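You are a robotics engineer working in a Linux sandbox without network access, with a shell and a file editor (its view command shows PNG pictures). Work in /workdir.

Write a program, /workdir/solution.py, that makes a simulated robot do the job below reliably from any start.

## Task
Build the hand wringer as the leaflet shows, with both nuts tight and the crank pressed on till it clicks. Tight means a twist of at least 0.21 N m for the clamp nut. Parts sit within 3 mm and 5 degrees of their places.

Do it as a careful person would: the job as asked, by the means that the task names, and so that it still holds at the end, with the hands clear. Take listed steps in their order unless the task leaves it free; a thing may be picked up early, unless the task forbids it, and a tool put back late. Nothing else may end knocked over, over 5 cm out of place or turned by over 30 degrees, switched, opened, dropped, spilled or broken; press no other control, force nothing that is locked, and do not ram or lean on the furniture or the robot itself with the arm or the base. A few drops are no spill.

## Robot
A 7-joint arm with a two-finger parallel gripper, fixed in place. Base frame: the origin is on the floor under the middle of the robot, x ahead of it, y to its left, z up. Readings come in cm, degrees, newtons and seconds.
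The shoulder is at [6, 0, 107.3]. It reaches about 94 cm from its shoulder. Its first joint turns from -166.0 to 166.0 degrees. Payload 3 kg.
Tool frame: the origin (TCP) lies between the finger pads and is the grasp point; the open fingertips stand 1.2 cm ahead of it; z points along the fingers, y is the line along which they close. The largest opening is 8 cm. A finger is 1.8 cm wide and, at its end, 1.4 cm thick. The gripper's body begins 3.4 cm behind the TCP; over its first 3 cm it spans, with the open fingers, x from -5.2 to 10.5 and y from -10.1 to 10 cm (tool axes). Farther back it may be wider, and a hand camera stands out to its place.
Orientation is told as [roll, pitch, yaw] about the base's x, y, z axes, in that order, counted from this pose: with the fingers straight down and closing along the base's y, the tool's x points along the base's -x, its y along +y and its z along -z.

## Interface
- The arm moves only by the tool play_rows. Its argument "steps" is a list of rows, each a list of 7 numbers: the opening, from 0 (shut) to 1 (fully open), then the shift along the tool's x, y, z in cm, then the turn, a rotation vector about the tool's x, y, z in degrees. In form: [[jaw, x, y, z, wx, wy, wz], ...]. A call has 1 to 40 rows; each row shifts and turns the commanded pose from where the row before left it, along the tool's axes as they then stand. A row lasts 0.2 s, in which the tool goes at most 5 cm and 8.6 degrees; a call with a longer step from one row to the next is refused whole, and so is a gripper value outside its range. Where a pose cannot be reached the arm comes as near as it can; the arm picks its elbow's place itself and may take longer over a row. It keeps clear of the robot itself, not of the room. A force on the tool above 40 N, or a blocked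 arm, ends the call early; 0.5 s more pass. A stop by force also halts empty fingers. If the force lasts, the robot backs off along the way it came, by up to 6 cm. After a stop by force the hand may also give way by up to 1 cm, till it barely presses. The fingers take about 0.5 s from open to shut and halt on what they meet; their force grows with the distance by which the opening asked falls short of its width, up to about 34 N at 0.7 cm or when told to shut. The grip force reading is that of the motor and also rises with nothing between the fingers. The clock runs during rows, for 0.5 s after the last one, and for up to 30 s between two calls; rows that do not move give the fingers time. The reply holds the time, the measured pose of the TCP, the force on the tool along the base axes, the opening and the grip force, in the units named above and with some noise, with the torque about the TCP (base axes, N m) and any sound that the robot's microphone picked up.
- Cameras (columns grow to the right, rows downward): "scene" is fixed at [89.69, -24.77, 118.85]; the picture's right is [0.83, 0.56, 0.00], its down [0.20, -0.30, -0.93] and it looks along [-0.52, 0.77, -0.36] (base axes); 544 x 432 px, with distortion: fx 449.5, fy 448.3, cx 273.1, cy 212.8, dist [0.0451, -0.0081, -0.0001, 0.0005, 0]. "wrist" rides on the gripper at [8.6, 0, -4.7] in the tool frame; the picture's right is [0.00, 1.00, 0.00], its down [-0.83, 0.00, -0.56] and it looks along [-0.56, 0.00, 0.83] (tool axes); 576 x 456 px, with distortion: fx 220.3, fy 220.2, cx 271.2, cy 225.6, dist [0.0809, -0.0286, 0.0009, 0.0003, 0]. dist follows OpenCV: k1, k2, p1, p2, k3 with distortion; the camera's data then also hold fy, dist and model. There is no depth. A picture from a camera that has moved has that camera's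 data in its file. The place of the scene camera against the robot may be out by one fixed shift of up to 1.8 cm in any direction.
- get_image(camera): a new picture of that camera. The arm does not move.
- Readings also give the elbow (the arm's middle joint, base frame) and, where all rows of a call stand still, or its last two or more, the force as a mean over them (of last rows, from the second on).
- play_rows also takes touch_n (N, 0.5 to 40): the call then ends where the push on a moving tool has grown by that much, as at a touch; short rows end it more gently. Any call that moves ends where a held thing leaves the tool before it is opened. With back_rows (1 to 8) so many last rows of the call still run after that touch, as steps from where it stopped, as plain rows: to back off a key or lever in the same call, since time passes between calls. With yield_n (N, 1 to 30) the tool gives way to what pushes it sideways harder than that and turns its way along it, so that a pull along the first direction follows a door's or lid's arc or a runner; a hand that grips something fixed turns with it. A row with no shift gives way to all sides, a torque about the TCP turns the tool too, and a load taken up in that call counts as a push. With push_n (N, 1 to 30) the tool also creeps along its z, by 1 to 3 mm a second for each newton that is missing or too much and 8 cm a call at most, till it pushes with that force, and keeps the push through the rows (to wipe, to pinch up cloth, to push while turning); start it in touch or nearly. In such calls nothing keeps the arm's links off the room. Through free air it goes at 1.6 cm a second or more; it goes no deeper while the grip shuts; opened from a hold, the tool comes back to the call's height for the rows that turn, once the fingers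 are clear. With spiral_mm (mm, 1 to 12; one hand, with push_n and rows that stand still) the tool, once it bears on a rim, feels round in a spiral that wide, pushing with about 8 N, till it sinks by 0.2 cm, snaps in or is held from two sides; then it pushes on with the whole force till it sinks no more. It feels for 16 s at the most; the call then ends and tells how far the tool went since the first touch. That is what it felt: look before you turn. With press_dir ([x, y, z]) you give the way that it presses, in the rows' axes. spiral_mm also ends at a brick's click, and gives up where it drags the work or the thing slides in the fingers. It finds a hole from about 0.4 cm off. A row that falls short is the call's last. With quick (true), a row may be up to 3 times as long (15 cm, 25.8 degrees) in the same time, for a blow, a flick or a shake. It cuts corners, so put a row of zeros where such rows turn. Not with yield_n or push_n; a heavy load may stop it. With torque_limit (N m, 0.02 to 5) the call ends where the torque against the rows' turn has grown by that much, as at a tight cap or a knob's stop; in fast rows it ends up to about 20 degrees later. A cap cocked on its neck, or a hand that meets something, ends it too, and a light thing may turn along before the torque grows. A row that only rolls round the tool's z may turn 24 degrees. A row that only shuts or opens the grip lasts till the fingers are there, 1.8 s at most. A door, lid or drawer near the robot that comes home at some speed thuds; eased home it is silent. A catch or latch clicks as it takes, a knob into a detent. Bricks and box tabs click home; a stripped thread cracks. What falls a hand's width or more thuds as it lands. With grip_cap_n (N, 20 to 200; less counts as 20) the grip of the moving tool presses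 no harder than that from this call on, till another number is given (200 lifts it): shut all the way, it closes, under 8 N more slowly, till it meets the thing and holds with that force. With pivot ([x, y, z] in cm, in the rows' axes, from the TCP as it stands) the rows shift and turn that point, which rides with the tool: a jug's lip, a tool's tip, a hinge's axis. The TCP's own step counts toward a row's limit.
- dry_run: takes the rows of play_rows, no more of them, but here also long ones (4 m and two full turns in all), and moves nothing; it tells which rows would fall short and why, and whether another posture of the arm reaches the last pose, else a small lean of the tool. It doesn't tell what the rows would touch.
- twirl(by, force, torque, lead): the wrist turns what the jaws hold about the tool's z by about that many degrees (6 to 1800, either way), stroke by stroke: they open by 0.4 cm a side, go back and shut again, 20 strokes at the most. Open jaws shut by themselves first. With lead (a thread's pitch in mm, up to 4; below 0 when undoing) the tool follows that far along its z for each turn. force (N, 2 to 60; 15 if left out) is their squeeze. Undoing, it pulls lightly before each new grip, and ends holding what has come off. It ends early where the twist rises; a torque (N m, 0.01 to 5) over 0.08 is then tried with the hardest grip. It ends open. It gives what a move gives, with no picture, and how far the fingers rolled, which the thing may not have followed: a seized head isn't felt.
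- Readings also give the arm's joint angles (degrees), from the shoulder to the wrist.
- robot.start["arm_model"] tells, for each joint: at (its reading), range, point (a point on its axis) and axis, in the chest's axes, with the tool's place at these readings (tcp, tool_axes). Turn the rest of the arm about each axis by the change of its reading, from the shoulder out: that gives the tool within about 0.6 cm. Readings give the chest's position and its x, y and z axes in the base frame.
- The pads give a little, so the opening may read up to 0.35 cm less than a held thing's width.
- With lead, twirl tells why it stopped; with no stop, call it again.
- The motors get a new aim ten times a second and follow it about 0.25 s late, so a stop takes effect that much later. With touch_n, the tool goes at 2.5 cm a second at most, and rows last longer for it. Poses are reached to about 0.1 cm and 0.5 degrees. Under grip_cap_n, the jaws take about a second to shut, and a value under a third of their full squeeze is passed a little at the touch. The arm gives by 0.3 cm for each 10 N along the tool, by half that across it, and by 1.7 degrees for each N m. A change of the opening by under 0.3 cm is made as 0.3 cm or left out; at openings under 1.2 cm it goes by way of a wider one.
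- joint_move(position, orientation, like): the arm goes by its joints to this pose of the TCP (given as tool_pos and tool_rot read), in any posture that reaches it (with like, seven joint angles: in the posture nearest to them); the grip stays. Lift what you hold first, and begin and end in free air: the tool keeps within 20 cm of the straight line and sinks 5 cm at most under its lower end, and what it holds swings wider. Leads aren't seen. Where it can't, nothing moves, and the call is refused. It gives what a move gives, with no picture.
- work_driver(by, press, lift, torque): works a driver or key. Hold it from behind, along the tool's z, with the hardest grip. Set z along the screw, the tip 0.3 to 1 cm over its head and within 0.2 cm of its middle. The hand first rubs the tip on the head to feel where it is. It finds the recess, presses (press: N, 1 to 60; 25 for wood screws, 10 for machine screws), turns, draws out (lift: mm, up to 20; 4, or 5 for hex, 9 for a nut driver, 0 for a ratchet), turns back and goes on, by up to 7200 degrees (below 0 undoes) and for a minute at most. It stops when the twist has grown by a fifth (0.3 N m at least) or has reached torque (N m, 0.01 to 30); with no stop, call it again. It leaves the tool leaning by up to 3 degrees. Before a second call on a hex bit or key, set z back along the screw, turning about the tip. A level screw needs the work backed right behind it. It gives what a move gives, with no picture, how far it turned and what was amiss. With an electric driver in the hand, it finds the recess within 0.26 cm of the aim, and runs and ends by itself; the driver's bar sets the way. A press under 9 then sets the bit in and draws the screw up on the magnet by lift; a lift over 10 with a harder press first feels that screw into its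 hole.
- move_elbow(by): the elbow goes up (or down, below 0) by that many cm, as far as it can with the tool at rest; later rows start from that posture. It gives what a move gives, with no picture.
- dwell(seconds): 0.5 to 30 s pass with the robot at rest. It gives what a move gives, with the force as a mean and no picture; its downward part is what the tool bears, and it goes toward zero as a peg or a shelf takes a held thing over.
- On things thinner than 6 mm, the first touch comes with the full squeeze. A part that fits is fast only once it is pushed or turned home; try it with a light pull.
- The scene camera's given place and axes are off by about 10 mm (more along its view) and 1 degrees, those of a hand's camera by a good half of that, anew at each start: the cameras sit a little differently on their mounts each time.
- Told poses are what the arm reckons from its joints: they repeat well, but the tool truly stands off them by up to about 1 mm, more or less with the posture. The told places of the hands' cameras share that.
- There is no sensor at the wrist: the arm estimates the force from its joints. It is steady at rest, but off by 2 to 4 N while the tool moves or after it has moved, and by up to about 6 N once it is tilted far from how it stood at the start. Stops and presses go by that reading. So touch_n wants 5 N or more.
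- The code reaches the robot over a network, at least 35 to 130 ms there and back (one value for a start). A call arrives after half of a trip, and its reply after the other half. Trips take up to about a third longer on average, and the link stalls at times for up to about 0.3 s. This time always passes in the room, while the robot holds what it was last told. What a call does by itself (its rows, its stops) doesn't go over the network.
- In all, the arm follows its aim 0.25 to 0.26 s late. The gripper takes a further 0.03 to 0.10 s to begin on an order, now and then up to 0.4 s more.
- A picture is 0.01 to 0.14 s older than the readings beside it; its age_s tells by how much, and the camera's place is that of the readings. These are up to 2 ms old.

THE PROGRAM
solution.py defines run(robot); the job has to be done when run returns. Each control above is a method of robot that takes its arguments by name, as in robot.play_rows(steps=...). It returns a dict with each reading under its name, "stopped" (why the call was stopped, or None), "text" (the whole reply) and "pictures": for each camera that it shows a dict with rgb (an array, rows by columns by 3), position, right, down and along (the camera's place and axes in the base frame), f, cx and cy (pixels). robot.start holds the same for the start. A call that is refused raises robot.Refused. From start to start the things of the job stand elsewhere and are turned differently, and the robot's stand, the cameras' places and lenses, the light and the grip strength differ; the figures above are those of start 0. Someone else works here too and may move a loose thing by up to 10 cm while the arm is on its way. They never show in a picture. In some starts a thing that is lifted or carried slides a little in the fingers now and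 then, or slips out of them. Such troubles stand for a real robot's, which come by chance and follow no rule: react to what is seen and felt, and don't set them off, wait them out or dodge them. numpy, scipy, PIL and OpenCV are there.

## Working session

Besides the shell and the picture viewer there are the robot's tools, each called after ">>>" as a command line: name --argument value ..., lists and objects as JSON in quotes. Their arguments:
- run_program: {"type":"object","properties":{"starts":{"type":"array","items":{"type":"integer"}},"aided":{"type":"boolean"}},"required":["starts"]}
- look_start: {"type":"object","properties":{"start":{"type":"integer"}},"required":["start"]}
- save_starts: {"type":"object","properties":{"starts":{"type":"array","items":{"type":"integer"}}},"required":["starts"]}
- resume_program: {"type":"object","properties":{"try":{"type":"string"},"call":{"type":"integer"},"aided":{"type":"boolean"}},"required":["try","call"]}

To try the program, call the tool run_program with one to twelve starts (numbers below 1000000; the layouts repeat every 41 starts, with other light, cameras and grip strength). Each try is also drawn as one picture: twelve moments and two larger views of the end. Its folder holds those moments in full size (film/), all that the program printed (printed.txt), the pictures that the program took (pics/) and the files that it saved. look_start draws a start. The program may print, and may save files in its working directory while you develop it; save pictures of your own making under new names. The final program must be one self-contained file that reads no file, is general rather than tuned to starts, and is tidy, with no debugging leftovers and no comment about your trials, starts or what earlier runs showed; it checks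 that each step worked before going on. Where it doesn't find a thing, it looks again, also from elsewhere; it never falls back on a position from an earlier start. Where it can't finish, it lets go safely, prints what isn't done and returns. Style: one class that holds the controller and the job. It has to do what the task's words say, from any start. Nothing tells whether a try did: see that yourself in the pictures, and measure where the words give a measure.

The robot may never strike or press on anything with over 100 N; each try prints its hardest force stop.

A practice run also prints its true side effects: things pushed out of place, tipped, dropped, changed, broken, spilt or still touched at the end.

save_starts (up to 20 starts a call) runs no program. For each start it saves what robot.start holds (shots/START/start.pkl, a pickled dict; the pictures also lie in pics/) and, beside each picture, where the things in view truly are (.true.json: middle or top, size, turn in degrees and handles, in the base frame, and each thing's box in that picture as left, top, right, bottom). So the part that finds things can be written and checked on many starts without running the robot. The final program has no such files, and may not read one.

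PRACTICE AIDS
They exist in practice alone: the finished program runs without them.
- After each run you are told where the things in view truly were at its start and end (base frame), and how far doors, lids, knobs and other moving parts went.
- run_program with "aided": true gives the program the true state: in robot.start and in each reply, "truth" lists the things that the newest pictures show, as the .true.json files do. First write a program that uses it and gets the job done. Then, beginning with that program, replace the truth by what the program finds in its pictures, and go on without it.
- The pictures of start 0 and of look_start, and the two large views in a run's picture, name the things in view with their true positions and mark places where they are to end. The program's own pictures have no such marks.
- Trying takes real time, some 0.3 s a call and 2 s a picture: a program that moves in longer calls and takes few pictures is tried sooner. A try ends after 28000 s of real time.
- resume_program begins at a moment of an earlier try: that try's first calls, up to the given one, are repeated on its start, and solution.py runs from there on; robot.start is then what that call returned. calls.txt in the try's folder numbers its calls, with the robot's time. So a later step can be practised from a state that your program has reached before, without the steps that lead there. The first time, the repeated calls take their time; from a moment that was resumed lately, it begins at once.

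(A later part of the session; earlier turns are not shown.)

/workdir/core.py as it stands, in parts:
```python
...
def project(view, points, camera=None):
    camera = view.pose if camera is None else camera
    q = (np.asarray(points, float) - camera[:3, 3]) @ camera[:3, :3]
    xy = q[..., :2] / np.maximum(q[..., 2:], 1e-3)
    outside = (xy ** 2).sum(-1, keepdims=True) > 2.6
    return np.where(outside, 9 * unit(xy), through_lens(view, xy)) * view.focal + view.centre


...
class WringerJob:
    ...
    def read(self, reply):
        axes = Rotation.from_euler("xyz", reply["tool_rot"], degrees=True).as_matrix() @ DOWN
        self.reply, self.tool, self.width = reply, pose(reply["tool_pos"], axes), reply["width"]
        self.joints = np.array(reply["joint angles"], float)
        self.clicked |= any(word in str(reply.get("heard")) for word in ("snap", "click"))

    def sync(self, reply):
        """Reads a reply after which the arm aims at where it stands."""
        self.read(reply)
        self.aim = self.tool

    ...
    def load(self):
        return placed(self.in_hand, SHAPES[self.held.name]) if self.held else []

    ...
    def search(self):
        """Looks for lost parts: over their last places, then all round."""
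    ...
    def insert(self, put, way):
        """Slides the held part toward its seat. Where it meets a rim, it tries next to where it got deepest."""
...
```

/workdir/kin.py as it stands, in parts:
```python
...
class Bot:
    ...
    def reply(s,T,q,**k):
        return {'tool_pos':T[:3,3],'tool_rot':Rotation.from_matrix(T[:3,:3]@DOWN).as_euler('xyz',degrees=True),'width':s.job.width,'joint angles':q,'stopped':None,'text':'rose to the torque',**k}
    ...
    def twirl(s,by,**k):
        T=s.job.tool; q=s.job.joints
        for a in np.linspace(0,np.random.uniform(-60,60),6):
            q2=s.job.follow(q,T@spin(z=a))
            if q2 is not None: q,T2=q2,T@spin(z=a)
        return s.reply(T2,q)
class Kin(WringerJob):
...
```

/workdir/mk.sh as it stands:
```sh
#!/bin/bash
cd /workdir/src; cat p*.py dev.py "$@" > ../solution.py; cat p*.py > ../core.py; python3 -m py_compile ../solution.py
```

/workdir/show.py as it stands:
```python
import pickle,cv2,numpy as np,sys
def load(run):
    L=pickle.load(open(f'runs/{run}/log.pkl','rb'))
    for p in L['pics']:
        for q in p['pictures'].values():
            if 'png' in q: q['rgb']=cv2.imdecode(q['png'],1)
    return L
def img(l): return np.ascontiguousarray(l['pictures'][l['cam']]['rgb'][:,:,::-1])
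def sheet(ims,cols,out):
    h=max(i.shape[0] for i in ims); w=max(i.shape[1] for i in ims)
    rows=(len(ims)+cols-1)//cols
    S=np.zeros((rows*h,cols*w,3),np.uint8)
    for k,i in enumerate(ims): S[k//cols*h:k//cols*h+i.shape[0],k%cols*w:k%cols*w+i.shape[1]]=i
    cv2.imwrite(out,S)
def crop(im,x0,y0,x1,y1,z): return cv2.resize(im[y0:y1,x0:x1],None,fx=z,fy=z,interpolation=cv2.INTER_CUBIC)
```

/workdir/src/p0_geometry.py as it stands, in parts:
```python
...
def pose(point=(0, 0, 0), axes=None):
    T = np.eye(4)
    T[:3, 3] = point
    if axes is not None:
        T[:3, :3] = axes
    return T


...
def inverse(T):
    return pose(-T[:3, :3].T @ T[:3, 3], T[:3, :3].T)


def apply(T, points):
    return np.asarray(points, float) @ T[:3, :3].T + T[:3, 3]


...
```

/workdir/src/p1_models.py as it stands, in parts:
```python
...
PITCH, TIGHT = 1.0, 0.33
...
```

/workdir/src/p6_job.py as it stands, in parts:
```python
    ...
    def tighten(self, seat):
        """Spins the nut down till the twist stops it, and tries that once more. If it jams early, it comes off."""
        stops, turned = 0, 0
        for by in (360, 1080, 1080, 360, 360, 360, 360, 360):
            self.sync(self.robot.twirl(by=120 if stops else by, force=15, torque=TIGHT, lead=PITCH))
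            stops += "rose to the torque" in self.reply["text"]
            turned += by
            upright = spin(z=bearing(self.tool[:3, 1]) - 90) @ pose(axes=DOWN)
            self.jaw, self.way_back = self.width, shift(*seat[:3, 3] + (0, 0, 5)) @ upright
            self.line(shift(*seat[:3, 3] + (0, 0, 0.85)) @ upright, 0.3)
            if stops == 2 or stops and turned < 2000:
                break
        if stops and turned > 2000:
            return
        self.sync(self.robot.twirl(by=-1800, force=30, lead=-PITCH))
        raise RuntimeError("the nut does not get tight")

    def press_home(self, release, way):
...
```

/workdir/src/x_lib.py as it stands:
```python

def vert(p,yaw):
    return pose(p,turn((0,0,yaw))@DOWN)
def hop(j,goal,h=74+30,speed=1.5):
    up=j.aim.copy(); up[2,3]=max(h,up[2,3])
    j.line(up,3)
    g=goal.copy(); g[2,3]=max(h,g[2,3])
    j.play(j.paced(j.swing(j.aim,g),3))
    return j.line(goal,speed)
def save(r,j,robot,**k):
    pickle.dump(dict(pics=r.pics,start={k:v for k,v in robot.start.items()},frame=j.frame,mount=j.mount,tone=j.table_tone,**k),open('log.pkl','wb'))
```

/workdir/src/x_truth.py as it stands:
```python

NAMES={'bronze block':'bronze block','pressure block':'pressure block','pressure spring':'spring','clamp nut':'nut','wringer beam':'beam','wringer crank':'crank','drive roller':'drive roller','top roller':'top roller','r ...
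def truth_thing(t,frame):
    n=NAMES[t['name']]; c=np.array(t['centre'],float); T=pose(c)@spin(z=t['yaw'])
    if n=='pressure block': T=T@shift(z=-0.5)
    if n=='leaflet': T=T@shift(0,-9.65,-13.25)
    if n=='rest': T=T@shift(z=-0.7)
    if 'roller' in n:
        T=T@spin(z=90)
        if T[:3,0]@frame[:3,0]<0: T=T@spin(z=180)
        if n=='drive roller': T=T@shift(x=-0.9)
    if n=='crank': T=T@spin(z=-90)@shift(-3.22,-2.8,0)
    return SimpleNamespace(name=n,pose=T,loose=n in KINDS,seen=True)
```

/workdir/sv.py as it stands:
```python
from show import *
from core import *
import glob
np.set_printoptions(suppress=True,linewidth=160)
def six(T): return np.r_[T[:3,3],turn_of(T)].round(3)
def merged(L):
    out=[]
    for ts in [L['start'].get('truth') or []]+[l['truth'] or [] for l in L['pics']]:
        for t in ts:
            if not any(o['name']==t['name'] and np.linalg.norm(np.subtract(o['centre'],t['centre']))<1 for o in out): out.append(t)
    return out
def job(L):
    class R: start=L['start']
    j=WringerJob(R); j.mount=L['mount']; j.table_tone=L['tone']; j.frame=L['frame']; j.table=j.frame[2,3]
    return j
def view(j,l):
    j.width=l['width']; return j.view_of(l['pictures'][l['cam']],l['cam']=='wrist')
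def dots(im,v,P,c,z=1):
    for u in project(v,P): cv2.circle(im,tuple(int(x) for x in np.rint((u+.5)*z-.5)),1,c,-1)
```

```bash
cd /workdir && python3 - <<'EOF'
p='src/p6_job.py'; s=open(p).read()
s=s.replace('''        if stops and turned > 2000:
            return
        self.sync(self.robot.twirl(by=-1800, force=30, lead=-PITCH))
        raise RuntimeError("the nut does not get tight")
''','''        if not stops or turned < 2000:
            self.unscrew()
            raise RuntimeError("the nut does not get tight")

    def unscrew(self):
        for _ in range(2):
            if self.width > 3.4:
                self.sync(self.robot.twirl(by=-1440, force=30, lead=-PITCH))
        self.jaw = 0 if self.width < 3.4 else self.width
        if self.jaw:
            self.held.seen, self.held = False, None
''')
open(p,'w').write(s)
p='kin.py'; s=open(p).read()
s=s.replace("        return s.reply(T2,q)","        s.turned=0 if by==360 and getattr(s,'turned',0)>2000 else getattr(s,'turned',0); s.turned+=by\n        return s.reply(T2,q,text='rose to the torque' if s.turned>2000 else '')")
open(p,'w').write(s)
EOF
./mk.sh x_lib.py x_truth.py e_job.py; time python3 kin.py 18 31 13 4
```

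```text
18 ok    39s jm8 spr[l40 e-6]>(12,9)r79 ROUGH16.6 nut[l7 e32]>(1,10)r79 bro[l7 e62] cra>(-21,-2)r70
31 ok    59s jm5 pre[l8 e-46]>(9,12)r78 ROUGH6.2 bro[l27 e4]>(-12,12)r80 ROUGH21.8 spr[l28 e-0] nut>(24,9)r77
13 ok    38s jm10 bro>(10,-8)r41 ROUGH5.0 spr[l0 e67] cra[l0 e-35]
 4 ok    56s jm10 nut[l26 e37]>(-5,13)r84 ROUGH8.0 cra[l35 e-30]>(-22,8)r85 bro>(-18,-6)r72 spr[l7 e33] nut[l21 e31]>(22,11)r80
real	1m56.525s
user	3m13.132s
sys	0m0.133s
```

>>> run_program --starts '[18,31,13,2,10,11]' --aided true

```text
start 18: the program ran to its end; ended at 1040 s after 288 calls; force stops 0; side effects: none; picture: runs/031_start18/film.png
truly, at the start (base frame, cm): drive roller middle [62.1, -1.9, 76.7], turned -173.0 degrees; top roller middle [55.7, -1.8, 76.7], turned -173.0 degrees; bronze block middle [71.0, 38.4, 75.1], turned 38.0 degrees; pressure block middle [62.6, 22.4, 75.4], turned 128.0 degrees; pressure spring middle [56.2, -18.9, 75.2], turned 20.0 degrees; bronze block middle [78.8, -21.8, 75.1], turned 15.0 degrees; pressure block middle [54.4, -23.2, 75.4], turned 57.0 degrees; pressure spring middle [84.0, -11.7, 75.2], turned -33.0 degrees; wringer beam middle [82.5, 31.2, 74.6], turned 1.0 degrees; clamp nut middle [85.2, -1.4, 74.8], turned 81.0 degrees; clamp nut middle [63.6, -19.6, 74.8], turned -112.0 degrees; wringer crank middle [76.8, 20.3, 75.0], turned 36.0 degrees; roller rest middle [58.7, -1.5, 74.7], turned -83.0 degrees
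truly, at the end (base frame, cm): drive roller middle [75.0, -0.9, 82.4], turned -180.0 degrees; top roller middle [74.9, 0.0, 86.1], turned 0.0 degrees; bronze block middle [75.0, -11.0, 80.5], turned 90.0 degrees; pressure block middle [75.0, -11.0, 88.3], turned 90.0 degrees; pressure spring middle [75.0, 11.1, 89.9], turned -178.0 degrees; pressure block middle [75.0, 11.0, 88.3], turned -90.0 degrees; pressure spring middle [75.0, -11.0, 89.9], turned -30.0 degrees; wringer beam middle [75.9, -0.1, 91.9], turned -90.0 degrees; clamp nut middle [77.1, -11.0, 93.3], turned 168.0 degrees; clamp nut middle [77.1, 11.0, 93.3], turned -123.0 degrees; wringer crank middle [75.1, -15.7, 79.6], turned 0.0 degrees; roller rest middle [58.6, -1.5, 74.7], turned -83.0 degrees
The wringer is built.

start 31: the program ran to its end; ended at 171 s after 54 calls; force stops 0; side effects: none; picture: runs/031_start31/film.png
truly, at the start (base frame, cm): drive roller middle [32.4, 45.9, 76.7], turned -135.0 degrees; top roller middle [27.2, 42.0, 76.7], turned -135.0 degrees; bronze block middle [45.9, 69.6, 75.1], turned 94.0 degrees; pressure block middle [20.4, 57.7, 75.4], turned -113.0 degrees; pressure spring middle [51.7, 28.3, 75.2], turned 97.0 degrees; bronze block middle [54.3, 24.8, 75.1], turned 25.0 degrees; pressure block middle [60.6, 55.3, 75.4], turned 60.0 degrees; pressure spring middle [56.7, 40.4, 75.2], turned -78.0 degrees; wringer beam middle [13.9, 81.9, 74.6], turned -70.0 degrees; clamp nut middle [42.0, 25.1, 74.8], turned 36.0 degrees; clamp nut middle [69.6, 42.7, 74.8], turned 43.0 degrees; wringer crank middle [26.0, 67.9, 75.0], turned 43.0 degrees
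truly, at the end (base frame, cm): drive roller middle [32.4, 45.9, 76.7], turned -135.0 degrees; top roller middle [27.2, 42.0, 76.7], turned -135.0 degrees; bronze block middle [45.9, 69.6, 75.1], turned 94.0 degrees; pressure block middle [20.4, 57.7, 75.4], turned -113.0 degrees; pressure spring middle [51.7, 28.3, 75.2], turned 97.0 degrees; bronze block middle [53.7, 45.2, 80.5], turned -45.0 degrees; pressure block middle [61.4, 31.8, 75.4], turned 136.0 degrees; pressure spring middle [56.7, 40.4, 75.2], turned -78.0 degrees; wringer beam middle [13.9, 81.9, 74.6], turned -70.0 degrees; clamp nut middle [42.0, 25.1, 74.8], turned 36.0 degrees; clamp nut middle [69.6, 42.7, 74.8], turned 43.0 degrees; wringer crank middle [26.0, 67.9, 75.0], turned 43.0 degrees; wringer leaflet middle [63.2, 72.6, 87.3], turned -47.0 degrees
bronze block: no way to take it
bronze block: no way to take it
bronze block: no way to take it
bronze block: no way to take it
Stopped: gave up on the bronze block. Not fitted: bronze block, drive roller, top roller, pressure block, pres

start 13: the program ran to its end; ended at 1008 s after 306 calls; force stops 0; side effects: none; picture: runs/031_start13/film.png
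truly, at the start (base frame, cm): drive roller middle [40.9, -0.5, 76.7], turned -177.0 degrees; top roller middle [34.4, 0.0, 76.7], turned -177.0 degrees; bronze block middle [35.4, 26.8, 75.1], turned -140.0 degrees; pressure block middle [42.1, 45.4, 75.4], turned 47.0 degrees; pressure spring middle [32.9, -25.7, 75.2], turned 17.0 degrees; bronze block middle [47.0, -4.7, 75.1], turned 169.0 degrees; pressure block middle [43.6, -18.2, 75.4], turned -46.0 degrees; pressure spring middle [60.8, -14.9, 75.2], turned -147.0 degrees; wringer beam middle [64.6, 37.5, 74.6], turned -3.0 degrees; clamp nut middle [50.1, -16.6, 74.8], turned -89.0 degrees; clamp nut middle [58.5, -26.6, 74.8], turned 139.0 degrees; wringer crank middle [56.7, 27.2, 75.0], turned -4.0 degrees
truly, at the end (base frame, cm): drive roller middle [55.1, 4.1, 82.4], turned 180.0 degrees; top roller middle [55.0, 5.0, 86.1], turned 0.0 degrees; bronze block middle [55.0, -6.0, 80.5], turned -90.0 degrees; pressure block middle [55.0, -6.0, 88.3], turned 90.0 degrees; pressure spring middle [55.0, 16.1, 89.9], turned -161.0 degrees; bronze block middle [55.0, 16.0, 80.5], turned -90.0 degrees; pressure block middle [55.0, 16.0, 88.3], turned -90.0 degrees; pressure spring middle [55.0, -5.9, 89.9], turned 41.0 degrees; wringer beam middle [55.9, 4.9, 91.9], turned -90.0 degrees; clamp nut middle [57.1, 16.0, 93.3], turned -106.0 degrees; clamp nut middle [57.1, -6.0, 93.3], turned 111.0 degrees; wringer crank middle [55.1, -10.7, 79.6], turned 1.0 degrees; wringer leaflet middle [81.7, -3.9, 87.3], turned -107.0 degrees
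The wringer is built.

start 2: the program ran to its end; ended at 828 s after 307 calls; force stops 0; side effects: none; picture: runs/031_start2/film.png
truly, at the start (base frame, cm): drive roller middle [24.0, 44.4, 76.7], turned -131.0 degrees; top roller middle [19.1, 40.1, 76.7], turned -131.0 degrees; bronze block middle [8.7, 55.3, 75.1], turned 31.0 degrees; pressure block middle [33.1, 67.1, 75.4], turned 62.0 degrees; pressure spring middle [32.2, 26.5, 75.2], turned -48.0 degrees; bronze block middle [16.3, 33.0, 75.1], turned -15.0 degrees; pressure block middle [44.3, 56.4, 75.4], turned -119.0 degrees; pressure spring middle [48.9, 44.4, 75.2], turned 151.0 degrees; wringer beam middle [11.9, 83.2, 74.6], turned -162.0 degrees; clamp nut middle [68.9, 34.7, 74.8], turned -38.0 degrees; clamp nut middle [47.0, 34.0, 74.8], turned 41.0 degrees; wringer crank middle [19.4, 69.1, 75.0], turned 59.0 degrees; roller rest middle [21.1, 42.4, 74.7], turned -41.0 degrees
truly, at the end (base frame, cm): drive roller middle [32.5, 52.4, 82.4], turned -135.0 degrees; top roller middle [31.7, 53.1, 86.1], turned 45.0 degrees; bronze block middle [24.1, 60.8, 80.5], turned 135.0 degrees; pressure block middle [54.4, 30.4, 74.9], turned 134.0 degrees; pressure spring middle [32.2, 26.5, 75.2], turned -48.0 degrees; bronze block middle [39.6, 45.3, 80.5], turned 135.0 degrees; pressure block middle [39.6, 45.3, 88.3], turned 135.0 degrees; pressure spring middle [43.1, 27.6, 75.2], turned 141.0 degrees; wringer beam middle [11.9, 83.2, 74.6], turned -162.0 degrees; clamp nut middle [68.9, 34.7, 74.8], turned -38.0 degrees; clamp nut middle [47.0, 34.0, 74.8], turned 41.0 degrees; wringer crank middle [19.4, 69.1, 75.0], turned 59.0 degrees
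bronze block: stopped in row 19: the held thing left the tool; the commanded pose is now the measured one
pressure block: the grip missed
Stopped: gave up on the pressure block. Not fitted: pressure block, spring, spring, beam, nut, nut, crank.

start 10: the program ran to its end; ended at 426 s after 173 calls; force stops 0; side effects: none; picture: runs/031_start10/film.png
truly, at the start (base frame, cm): drive roller middle [39.1, 37.6, 76.7], turned -131.0 degrees; top roller middle [34.2, 33.3, 76.7], turned -131.0 degrees; bronze block middle [14.2, 81.4, 75.1], turned 164.0 degrees; pressure block middle [23.1, 57.4, 75.4], turned -74.0 degrees; pressure spring middle [55.0, 24.4, 75.2], turned 107.0 degrees; bronze block middle [45.3, 61.2, 75.1], turned 164.0 degrees; pressure block middle [64.1, 25.6, 75.4], turned -100.0 degrees; pressure spring middle [49.5, 19.6, 75.2], turned -151.0 degrees; wringer beam middle [13.4, 63.5, 74.6], turned 52.0 degrees; clamp nut middle [59.0, 37.2, 74.8], turned 94.0 degrees; clamp nut middle [46.2, 15.7, 74.8], turned -140.0 degrees; wringer crank middle [30.2, 66.0, 75.0], turned 56.0 degrees; roller rest middle [36.2, 35.6, 74.7], turned -41.0 degrees
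truly, at the end (base frame, cm): drive roller middle [39.1, 37.6, 76.7], turned -131.0 degrees; top roller middle [34.2, 33.3, 76.7], turned -131.0 degrees; bronze block middle [50.2, 41.7, 80.5], turned 135.0 degrees; pressure block middle [23.1, 57.4, 75.4], turned -74.0 degrees; pressure spring middle [55.0, 24.4, 75.2], turned 107.0 degrees; bronze block middle [16.0, 51.0, 75.2], turned 124.0 degrees; pressure block middle [64.1, 25.6, 75.4], turned -100.0 degrees; pressure spring middle [49.5, 19.6, 75.2], turned -151.0 degrees; wringer beam middle [13.4, 63.5, 74.6], turned 52.0 degrees; clamp nut middle [59.0, 37.2, 74.8], turned 94.0 degrees; clamp nut middle [46.2, 15.7, 74.8], turned -140.0 degrees; wringer crank middle [30.2, 66.0, 75.0], turned 56.0 degrees
bronze block: the grip missed
bronze block: the grip missed
bronze block: the grip missed
bronze block: the grip missed
Stopped: gave up on the bronze block. Not fitted: bronze block, drive roller, top roller, pressure block, pres

start 11: the program ran to its end; ended at 1021 s after 301 calls; force stops 0; side effects: none; picture: runs/031_start11/film.png
truly, at the start (base frame, cm): drive roller middle [45.3, 27.1, 76.7], turned -176.0 degrees; top roller middle [38.8, 27.6, 76.7], turned -176.0 degrees; bronze block middle [42.6, 55.0, 75.1], turned -77.0 degrees; pressure block middle [52.4, 50.2, 75.4], turned 123.0 degrees; pressure spring middle [70.2, 7.7, 75.2], turned -88.0 degrees; bronze block middle [55.9, 12.7, 75.1], turned -31.0 degrees; pressure block middle [59.7, 18.8, 75.4], turned -13.0 degrees; pressure spring middle [68.5, 22.3, 75.2], turned 123.0 degrees; wringer beam middle [46.7, 67.8, 74.6], turned 170.0 degrees; clamp nut middle [66.9, 12.7, 74.8], turned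 -167.0 degrees; clamp nut middle [68.7, 28.0, 74.8], turned 41.0 degrees; wringer crank middle [65.7, 59.7, 75.0], turned -18.0 degrees
truly, at the end (base frame, cm): drive roller middle [60.1, 34.1, 82.4], turned 180.0 degrees; top roller middle [60.0, 35.0, 86.1], turned 0.0 degrees; bronze block middle [60.0, 24.0, 80.5], turned -90.0 degrees; pressure block middle [60.0, 24.0, 88.3], turned -90.0 degrees; pressure spring middle [59.9, 24.0, 89.9], turned 39.0 degrees; bronze block middle [60.0, 46.0, 80.5], turned -90.0 degrees; pressure block middle [60.0, 46.0, 88.3], turned -90.0 degrees; pressure spring middle [59.9, 46.1, 89.9], turned -73.0 degrees; wringer beam middle [61.1, 35.0, 91.9], turned -90.0 degrees; clamp nut middle [62.1, 24.0, 93.3], turned 145.0 degrees; clamp nut middle [62.1, 46.0, 93.3], turned 148.0 degrees; wringer crank middle [60.1, 19.2, 79.6], turned 0.0 degrees
The wringer is built.
```

```bash
cd /workdir; grep -v "fit settle" runs/031_start10/log.txt | cut -c1-170 | sed -n '3,200p' | head -64
```

```text
[13 23] STEP bronze block call 13
[13 23] take bronze block [-6.3 10.3  1.1] lean 6 w 1.9 jaw 4.4 q3 75 plan_setting_down cpu 37
[22 69]   fit check_hold 1 [ 0.05 -0.02  0.03  0.98  0.82 -0.11] q0.82
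[22 69]   hold w 1.81 truth-est (tool) [-0.15  0.04  0.14] tilt1
  #24 joint_move {'position': [19.801350834921543, 46.667145740026015, 114.00336189125494], 'orientation': [3.8426973446298607e-05, -1.0270604262026632, 44.9511165986075]
bronze block: the part slipped out
[29 88] take bronze block [-17.6 -12.2   1.1] lean 0 w 3.0 jaw 5.0 q3 0 plan_setting_down cpu 38
[36 102]   fit check_hold 1 [-0.06 -0.02  0.03 -0.09  2.48  0.01] q0.40
[36 102]   hold w 3.0 truth-est (tool) [ 0.26  0.06 -0.16] tilt141
[38 106]   fit check_hold 1 [ 0.11 -0.01 -0.12  0.13  2.32 -0.01] q0.50
[38 106]   hold w 3.0 truth-est (tool) [ 0.25  0.02 -0.2 ] tilt141
[46 124] take bronze block [-42.5   2.6   1.1] lean 7 w 1.9 jaw 3.9 q3 0 plan_seating cpu 41
[53 140]   fit check_hold 1 [ 0.   -0.01 -0.03 -0.02  0.91 -0.  ] q0.87
[53 140]   hold w 1.84 truth-est (tool) [-0.07 -0.02 -0.01] tilt0
[55 148]   fit check_hold 1 [ 0.   -0.01 -0.03 -0.05  0.84  0.  ] q0.87
[55 148]   hold w 1.84 truth-est (tool) [-0.13  0.05 -0.03] tilt0
[62 163]   painted 50 0.73
[64 167]   painted 121 0.90
[64 167]   seated truth-seat [-0.01 -0.01 -0.  ] tilt0
[64 167] STEP bronze block call 64
[64 167] take bronze block [-18.  -18.    1.1] lean 0 w 1.9 jaw 3.9 q3 0 plan_seating cpu 41
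bronze block: the grip missed
[75 190] take bronze block [-18.1 -18.    1.1] lean 0 w 1.9 jaw 3.9 q3 0 plan_seating cpu 42
bronze block: the grip missed
[86 212] take bronze block [-18.3 -17.9   1.1] lean 0 w 1.9 jaw 3.9 q3 0 plan_seating cpu 43
bronze block: the grip missed
[97 234] take bronze block [-18.5 -17.8   1.1] lean 0 w 1.9 jaw 3.9 q3 0 plan_seating cpu 44
bronze block: the grip missed
[108 262] take bronze block [-18.7 -17.8   1.1] lean 0 w 1.9 jaw 3.9 q3 0 plan_seating cpu 46
bronze block: the grip missed
[119 291] take bronze block [-18.9 -17.7   1.1] lean 0 w 1.9 jaw 3.9 q3 0 plan_seating cpu 49
bronze block: the grip missed
[130 320] take bronze block [-19.  -17.7   1.1] lean 0 w 1.9 jaw 3.9 q3 0 plan_seating cpu 50
bronze block: the grip missed
[143 352] take bronze block [-19.2 -17.6   1.1] lean 0 w 1.9 jaw 3.9 q3 0 plan_seating cpu 51
bronze block: the grip missed
[154 379] take bronze block [-19.4 -17.6   1.1] lean 0 w 1.9 jaw 3.9 q3 0 plan_seating cpu 52
bronze block: the grip missed
[165 407] take bronze block [-19.7 -17.6   1.1] lean 0 w 1.9 jaw 3.9 q3 0 plan_seating cpu 53
bronze block: the grip missed
Stopped: gave up on the bronze block. Not fitted: bronze block, drive roller, top roller, pressure block, pressure block, spring, spring, beam, nut, nut, crank.
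```

```bash
cd /workdir && grep -v "fit settle\|fit check\|hold w" runs/031_start2/log.txt | cut -c1-170 | tail -52
```

```text
[12 22] frame [ 31.72   53.066  74.001  -0.001   0.001 -44.979] mount [-0.008 -0.523  0.423 -0.217 -0.384 -0.314] unseen []
[12 22] awkward ['pressure block'] cpu 22
[12 22] STEP bronze block call 12
[12 22] take pressure block [-9.  10.8  0.9] lean 18 w 3.0 jaw 5.3 q3 -13 plan_setting_down cpu 38
  #20 play_rows {'steps': 38} t 69.0 p [40.07, 50.03, 97.62] [-0.6, 14.0, 17.2] F [0.0, 0.0, -0.2] M [0.11, 0.12, 0.05] w 0.0 25.0 q [41, 22, 14, 101, 3, 68, 36] heard: t
bronze block: stopped in row 19: the held thing left the tool; the commanded pose is now the measured one
[24 74] take pressure block [10.6 17.8  0.9] lean 0 w 3.0 jaw 5.0 q3 -0 plan_setting_down cpu 39
[39 101] take bronze block [  3.1 -25.2   1.1] lean 0 w 1.9 jaw 3.9 q3 -0 plan_seating cpu 39
[51 130]   touch 6 at [11.    0.07 18.03] F [-1.2  1.1 -0.3]
[54 134]   touch 6 at [11.11  0.06 18.05] F [-1.1  0.8  0.2]
  #58 play_rows {'steps': 3} t 140.9 p [39.64, 45.29, 90.79] [0.0, 0.1, -134.9] F [0.3, 1.0, -0.6] M [-0.05, 0.12, -0.03] w 2.73 0.1 q [47, 16, 7, 124, -3, 40, -170] hear
[60 143]   painted 12 0.50
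[62 148]   painted 142 0.89
[62 148]   seated truth-seat [ 0.06  0.08 -0.  ] tilt0
[62 148] STEP bronze block call 62
[62 148] take bronze block [-18.  -14.7   1.1] lean 0 w 1.9 jaw 3.9 q3 0 plan_seating cpu 40
[77 181]   painted 10 0.59
[79 190]   painted 142 0.92
[79 190]   seated truth-seat [ 0.14  0.08 -0.  ] tilt0
[79 190] STEP drive roller call 79
[79 190] take drive roller [ -0.3 -11.7   2.7] lean 0 w 3.8 jaw 5.8 q3 0 plan_seating cpu 41
[95 233]   touch 6 at [-0.01  0.02  8.42] F [-0.7 -0.4 -3.8]
[98 238]   painted 12695 0.51
[98 238]   seated truth-seat [0.12 0.08 0.03] tilt90
[98 238] STEP top roller call 98
[98 238] take top roller [  0.1 -18.1   2.7] lean 0 w 3.8 jaw 5.8 q3 0 plan_seating cpu 43
[113 282]   touch 6 at [-0.01  0.01 11.99] F [ 0.9 -0.4 -0.8]
[116 286]   painted 17599 1.00
[116 286]   seated truth-seat [-0.04  0.01 -0.02] tilt90
[116 286] STEP pressure block call 116
[116 286] take pressure block [32.  -0.   0.9] lean 0 w 1.9 jaw 3.9 q3 0 plan_seating cpu 44
pressure block: the grip missed
[133 323] take pressure block [ 6.5 11.2  0.9] lean 7 w 3.0 jaw 5.0 q3 -33 plan_setting_down cpu 67
[150 380] take pressure block [ 24.  -12.    0.9] lean 0 w 1.9 jaw 3.9 q3 0 plan_seating cpu 68
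[162 404]   touch 6 at [11.05 -0.01 18.02] F [-0.1  1.1 -0.3]
[165 407]   touch 6 at [11.12 -0.1  17.93] F [-0.9  1.8 -0.3]
[168 411]   touch 6 at [11.01 -0.09 17.65] F [ 0.3  1.1 -0.4]
[172 418]   painted 217 0.83
[172 418]   seated truth-seat [ 0.06  0.08 -0.  ] tilt1
[172 418] STEP pressure block call 172
[172 418] take spring [18.1  5.9  1.2] lean 0 w 1.5 jaw 3.5 q3 35 plan_setting_down cpu 84
[189 469] take spring [ 26.  -10.    1.2] lean 0 w 1.5 jaw 3.5 q3 0 plan_setting_down cpu 99
[202 508] take spring [ 26.  -10.    1.2] lean 0 w 1.5 jaw 3.5 q3 0 plan_setting_down cpu 118
[215 551] take spring [ 26.  -10.    1.2] lean 0 w 1.5 jaw 3.5 q3 0 plan_setting_down cpu 135
[228 592] take spring [ 26.  -10.    1.2] lean 0 w 1.5 jaw 3.5 q3 0 plan_setting_down cpu 151
[241 633] take spring [ 26.  -10.    1.2] lean 0 w 1.5 jaw 3.5 q3 0 plan_setting_down cpu 164
[254 671] take spring [ 26.  -10.    1.2] lean 0 w 1.5 jaw 3.5 q3 0 plan_setting_down cpu 180
[267 711] take spring [ 26.  -10.    1.2] lean 0 w 1.5 jaw 3.5 q3 0 plan_setting_down cpu 193
[280 749] take spring [ 26.  -10.    1.2] lean 0 w 1.5 jaw 3.5 q3 0 plan_setting_down cpu 206
[293 785] take spring [ 26.  -10.    1.2] lean 0 w 1.5 jaw 3.5 q3 0 plan_setting_down cpu 220
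Stopped: gave up on the pressure block. Not fitted: pressure block, spring, spring, beam, nut, nut, crank.
```

```bash
cd /workdir && cat > /tmp/t.py <<'EOF'
import sys; sys.path.insert(0,'/workdir')
from sv import *
ims=[]
def add(run,ns,name,near):
    L=load(run); j=job(L)
    for l in L['pics']:
        if l['n'] in ns:
            v=view(j,l); ts=[t for t in l['truth'] if t['name']==name]
            if not ts: continue
            t=min(ts,key=lambda t:np.linalg.norm(apply(inverse(j.frame),t['centre'])[:2]-near)); u=project(v,t['centre']).astype(int)
            d=np.linalg.norm(v.pose[:3,3]-t['centre']); r=int(620/d)
            print(run,l['n'],l['name'][-2],t['centre'],t['yaw'],t['tilt'],t.get('size'),'d %.0f'%d)
            im=np.pad(img(l),((200,200),(200,200),(0,0)))[u[1]+200-r:u[1]+200+r,u[0]+200-r:u[0]+200+r]
            ims.append(cv2.resize(im,(300,300),interpolation=cv2.INTER_CUBIC))
add('031_start10',list(range(25,39))+list(range(65,76)),'bronze block',(-18,-15))
add('031_start2',list(range(21,34))+list(range(117,134)),'pressure block',(24,8))
sheet(ims[:18],6,'/tmp/a.png')
EOF
python3 /tmp/t.py
```

```text
031_start10 27 views_round [21.5, 53.3, 75.2] -153.0 141 [1.9, 3.0, 2.2] d 39
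031_start10 29 views_round [21.5, 53.3, 75.2] -153.0 141 [1.9, 3.0, 2.2] d 40
031_start10 31 take [21.5, 53.3, 75.2] -153.0 141 [1.9, 3.0, 2.2] d 15
031_start10 36 check_hold [21.5, 53.3, 81.2] -154.0 141 [1.9, 3.0, 2.2] d 11
031_start10 38 check_hold [17.1, 49.3, 81.2] 134.0 141 [1.9, 3.0, 2.2] d 11
031_start10 66 take [17.1, 49.3, 75.2] 135.0 141 [1.9, 3.0, 2.2] d 15
031_start10 73 views_round [16.9, 49.5, 75.2] 134.0 141 [1.9, 3.0, 2.2] d 38
031_start10 75 views_round [16.9, 49.5, 75.2] 134.0 141 [1.9, 3.0, 2.2] d 38
031_start2 22 views_round [51.7, 57.9, 74.9] -141.0 90 [1.9, 3.0, 2.8] d 42
031_start2 24 views_round [51.7, 57.9, 74.9] -141.0 90 [1.9, 3.0, 2.8] d 41
031_start2 26 take [51.7, 57.9, 74.9] -141.0 90 [1.9, 3.0, 2.8] d 14
031_start2 31 check_hold [51.6, 57.9, 81.0] 0.0 90 [1.9, 3.0, 2.8] d 10
031_start2 33 check_hold [54.3, 30.5, 81.0] -132.0 90 [1.9, 3.0, 2.8] d 10
031_start2 118 take [54.1, 30.6, 74.9] 135.0 90 [1.9, 3.0, 2.8] d 14
031_start2 125 views_round [54.4, 30.4, 74.9] 134.0 90 [1.9, 3.0, 2.8] d 37
031_start2 127 views_round [54.4, 30.4, 74.9] 134.0 90 [1.9, 3.0, 2.8] d 37
031_start2 129 views_round [54.4, 30.4, 74.9] 134.0 90 [1.9, 3.0, 2.8] d 60
031_start2 131 views_round [54.4, 30.4, 74.9] 134.0 90 [1.9, 3.0, 2.8] d 77
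031_start2 133 views_round [54.4, 30.4, 74.9] 134.0 90 [1.9, 3.0, 2.8] d 49
```

View /tmp/a.png

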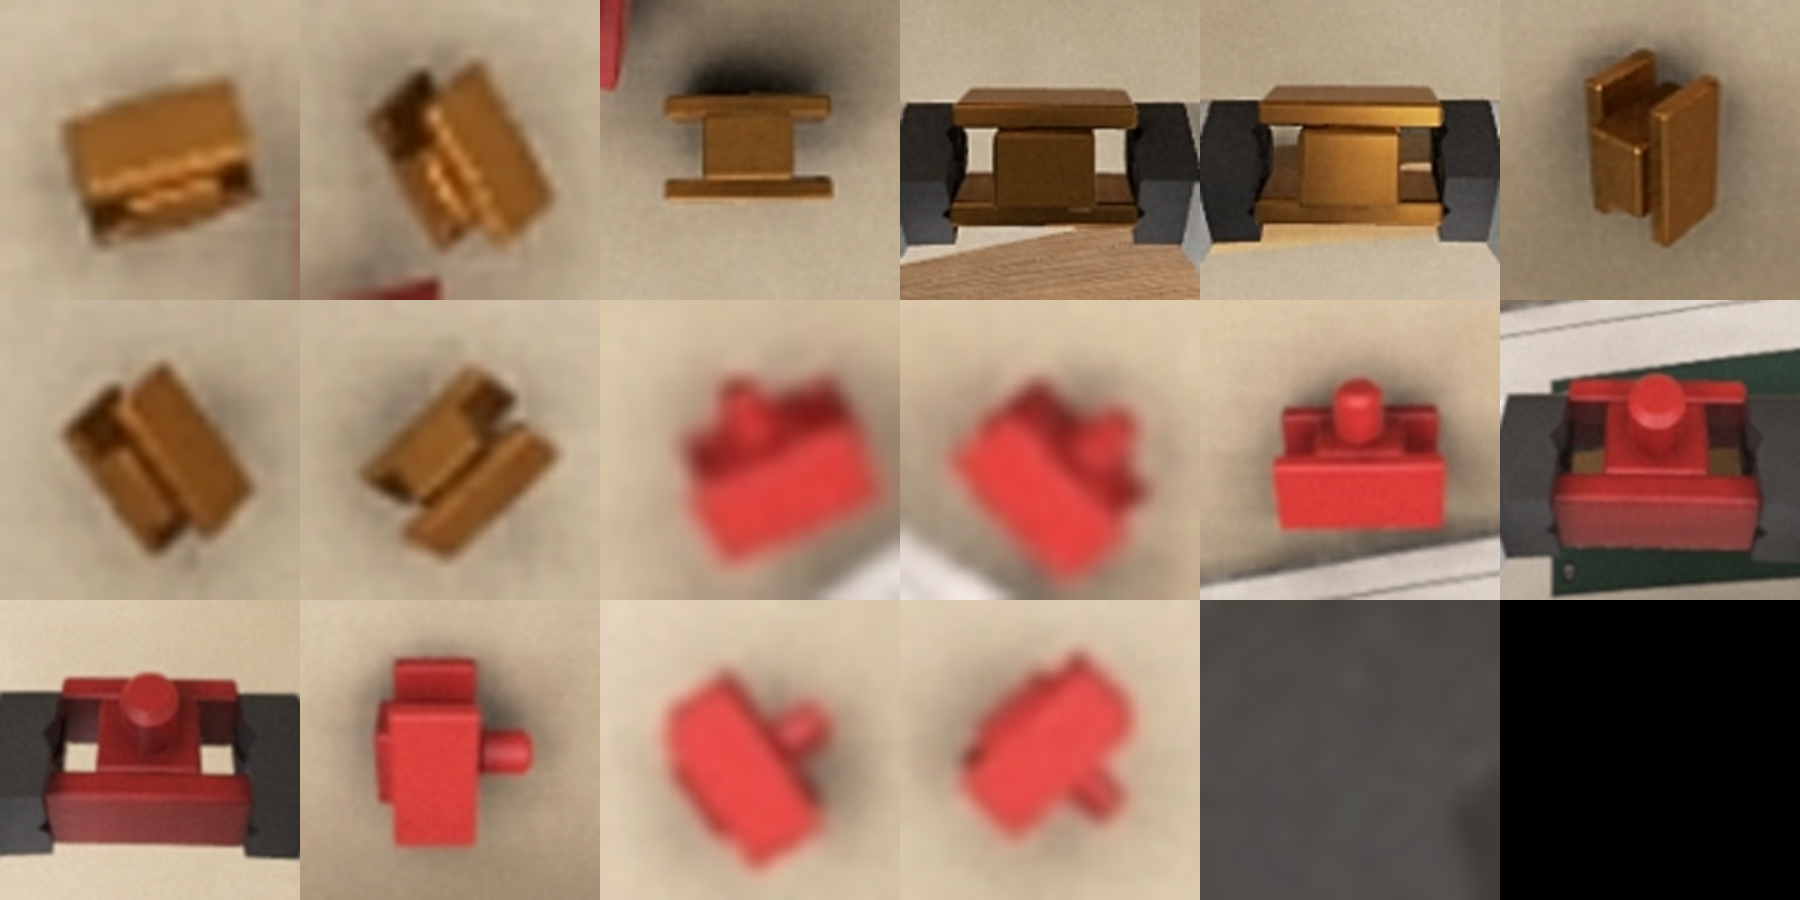

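```bash
cd /workdir; cat > qstats.py <<'EOF'
import re,sys,glob,collections,numpy as np
S=collections.defaultdict(list); H=collections.defaultdict(list)
for f in sorted(sum((glob.glob('runs/%s*/log.txt'%p) for p in sys.argv[1:]),[])):
    name=None
    for l in open(f):
        m=re.search(r'\] take (\D+) \[',l)
        if m: name=m.group(1); first=True; tag=f[5:-8]+':'+l.split()[0][1:]
        m=re.search(r'fit settle 1 .* q([\d.]+)',l)
        if m and first: S[name].append((float(m.group(1)),tag)); first=False
        m=re.search(r'fit check_hold 1 .* q([\d.]+)',l)
        if m: H[name].append((float(m.group(1)),tag))
for T in S,H:
  for k,v in T.items():
    v.sort(); print(k,len(v),'med %.2f'%v[len(v)//2][0],' '.join('%.2f@%s'%(q,t.replace('_start','.')) for q,t in v[:14 if k=='bronze block' and T is S else 5]))
  print()
EOF
python3 qstats.py 030 031
```

```text
pressure block 24 med 0.89 0.00@030.14:188 0.44@031.2:116 0.55@031.2:24 0.84@030.14:167 0.86@031.11:115
bronze block 39 med 0.89 0.29@031.10:108 0.29@031.10:29 0.30@031.10:75 0.30@031.10:86 0.31@031.10:130 0.31@031.10:154 0.31@031.10:165 0.31@031.10:64 0.31@031.10:97 0.32@031.10:119 0.32@031.10:143 0.85@030.14:27 0.86@030.17:56 0.87@030.0:29
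drive roller 10 med 0.68 0.51@030.0:81 0.51@030.18:66 0.65@031.2:79 0.67@031.18:83 0.68@030.13:70
top roller 10 med 0.97 0.97@030.0:100 0.97@030.13:89 0.97@030.14:105 0.97@030.17:92 0.97@030.18:85
spring 26 med 0.71 0.50@031.2:241 0.58@031.2:215 0.60@031.2:280 0.62@031.2:202 0.62@031.2:267
beam 7 med 0.90 0.70@030.4:206 0.85@031.11:188 0.88@031.18:186 0.90@030.0:208 0.91@031.13:200
nut 22 med 0.85 0.52@030.18:12 0.62@031.18:29 0.66@030.14:328 0.70@031.11:12 0.70@031.11:207
crank 12 med 0.91 0.84@031.11:270 0.85@030.0:315 0.87@031.13:277 0.88@030.14:392 0.88@031.18:260

pressure block 45 med 0.81 0.39@031.2:24 0.40@031.2:24 0.51@031.2:24 0.62@030.14:167 0.68@030.4:136
bronze block 57 med 0.88 0.40@031.10:29 0.50@031.10:29 0.75@030.13:12 0.75@030.17:32 0.78@031.18:46
drive roller 20 med 0.27 0.14@031.11:78 0.15@031.13:90 0.17@030.13:70 0.18@030.17:73 0.25@030.18:66
top roller 29 med 0.97 0.80@030.0:100 0.80@030.18:85 0.80@031.18:102 0.88@031.2:98 0.94@031.2:98
spring 52 med 0.44 0.31@031.13:166 0.31@031.2:215 0.32@031.2:172 0.33@031.18:165 0.33@031.2:280
beam 14 med 0.85 0.37@030.14:273 0.41@031.11:188 0.49@030.0:208 0.79@030.14:273 0.81@031.11:188
nut 44 med 0.68 0.30@030.4:248 0.40@031.18:29 0.44@030.17:263 0.59@030.18:12 0.60@030.4:12
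crank 24 med 0.77 0.29@030.14:12 0.34@030.14:12 0.48@030.17:300 0.56@031.18:260 0.58@030.14:392
```

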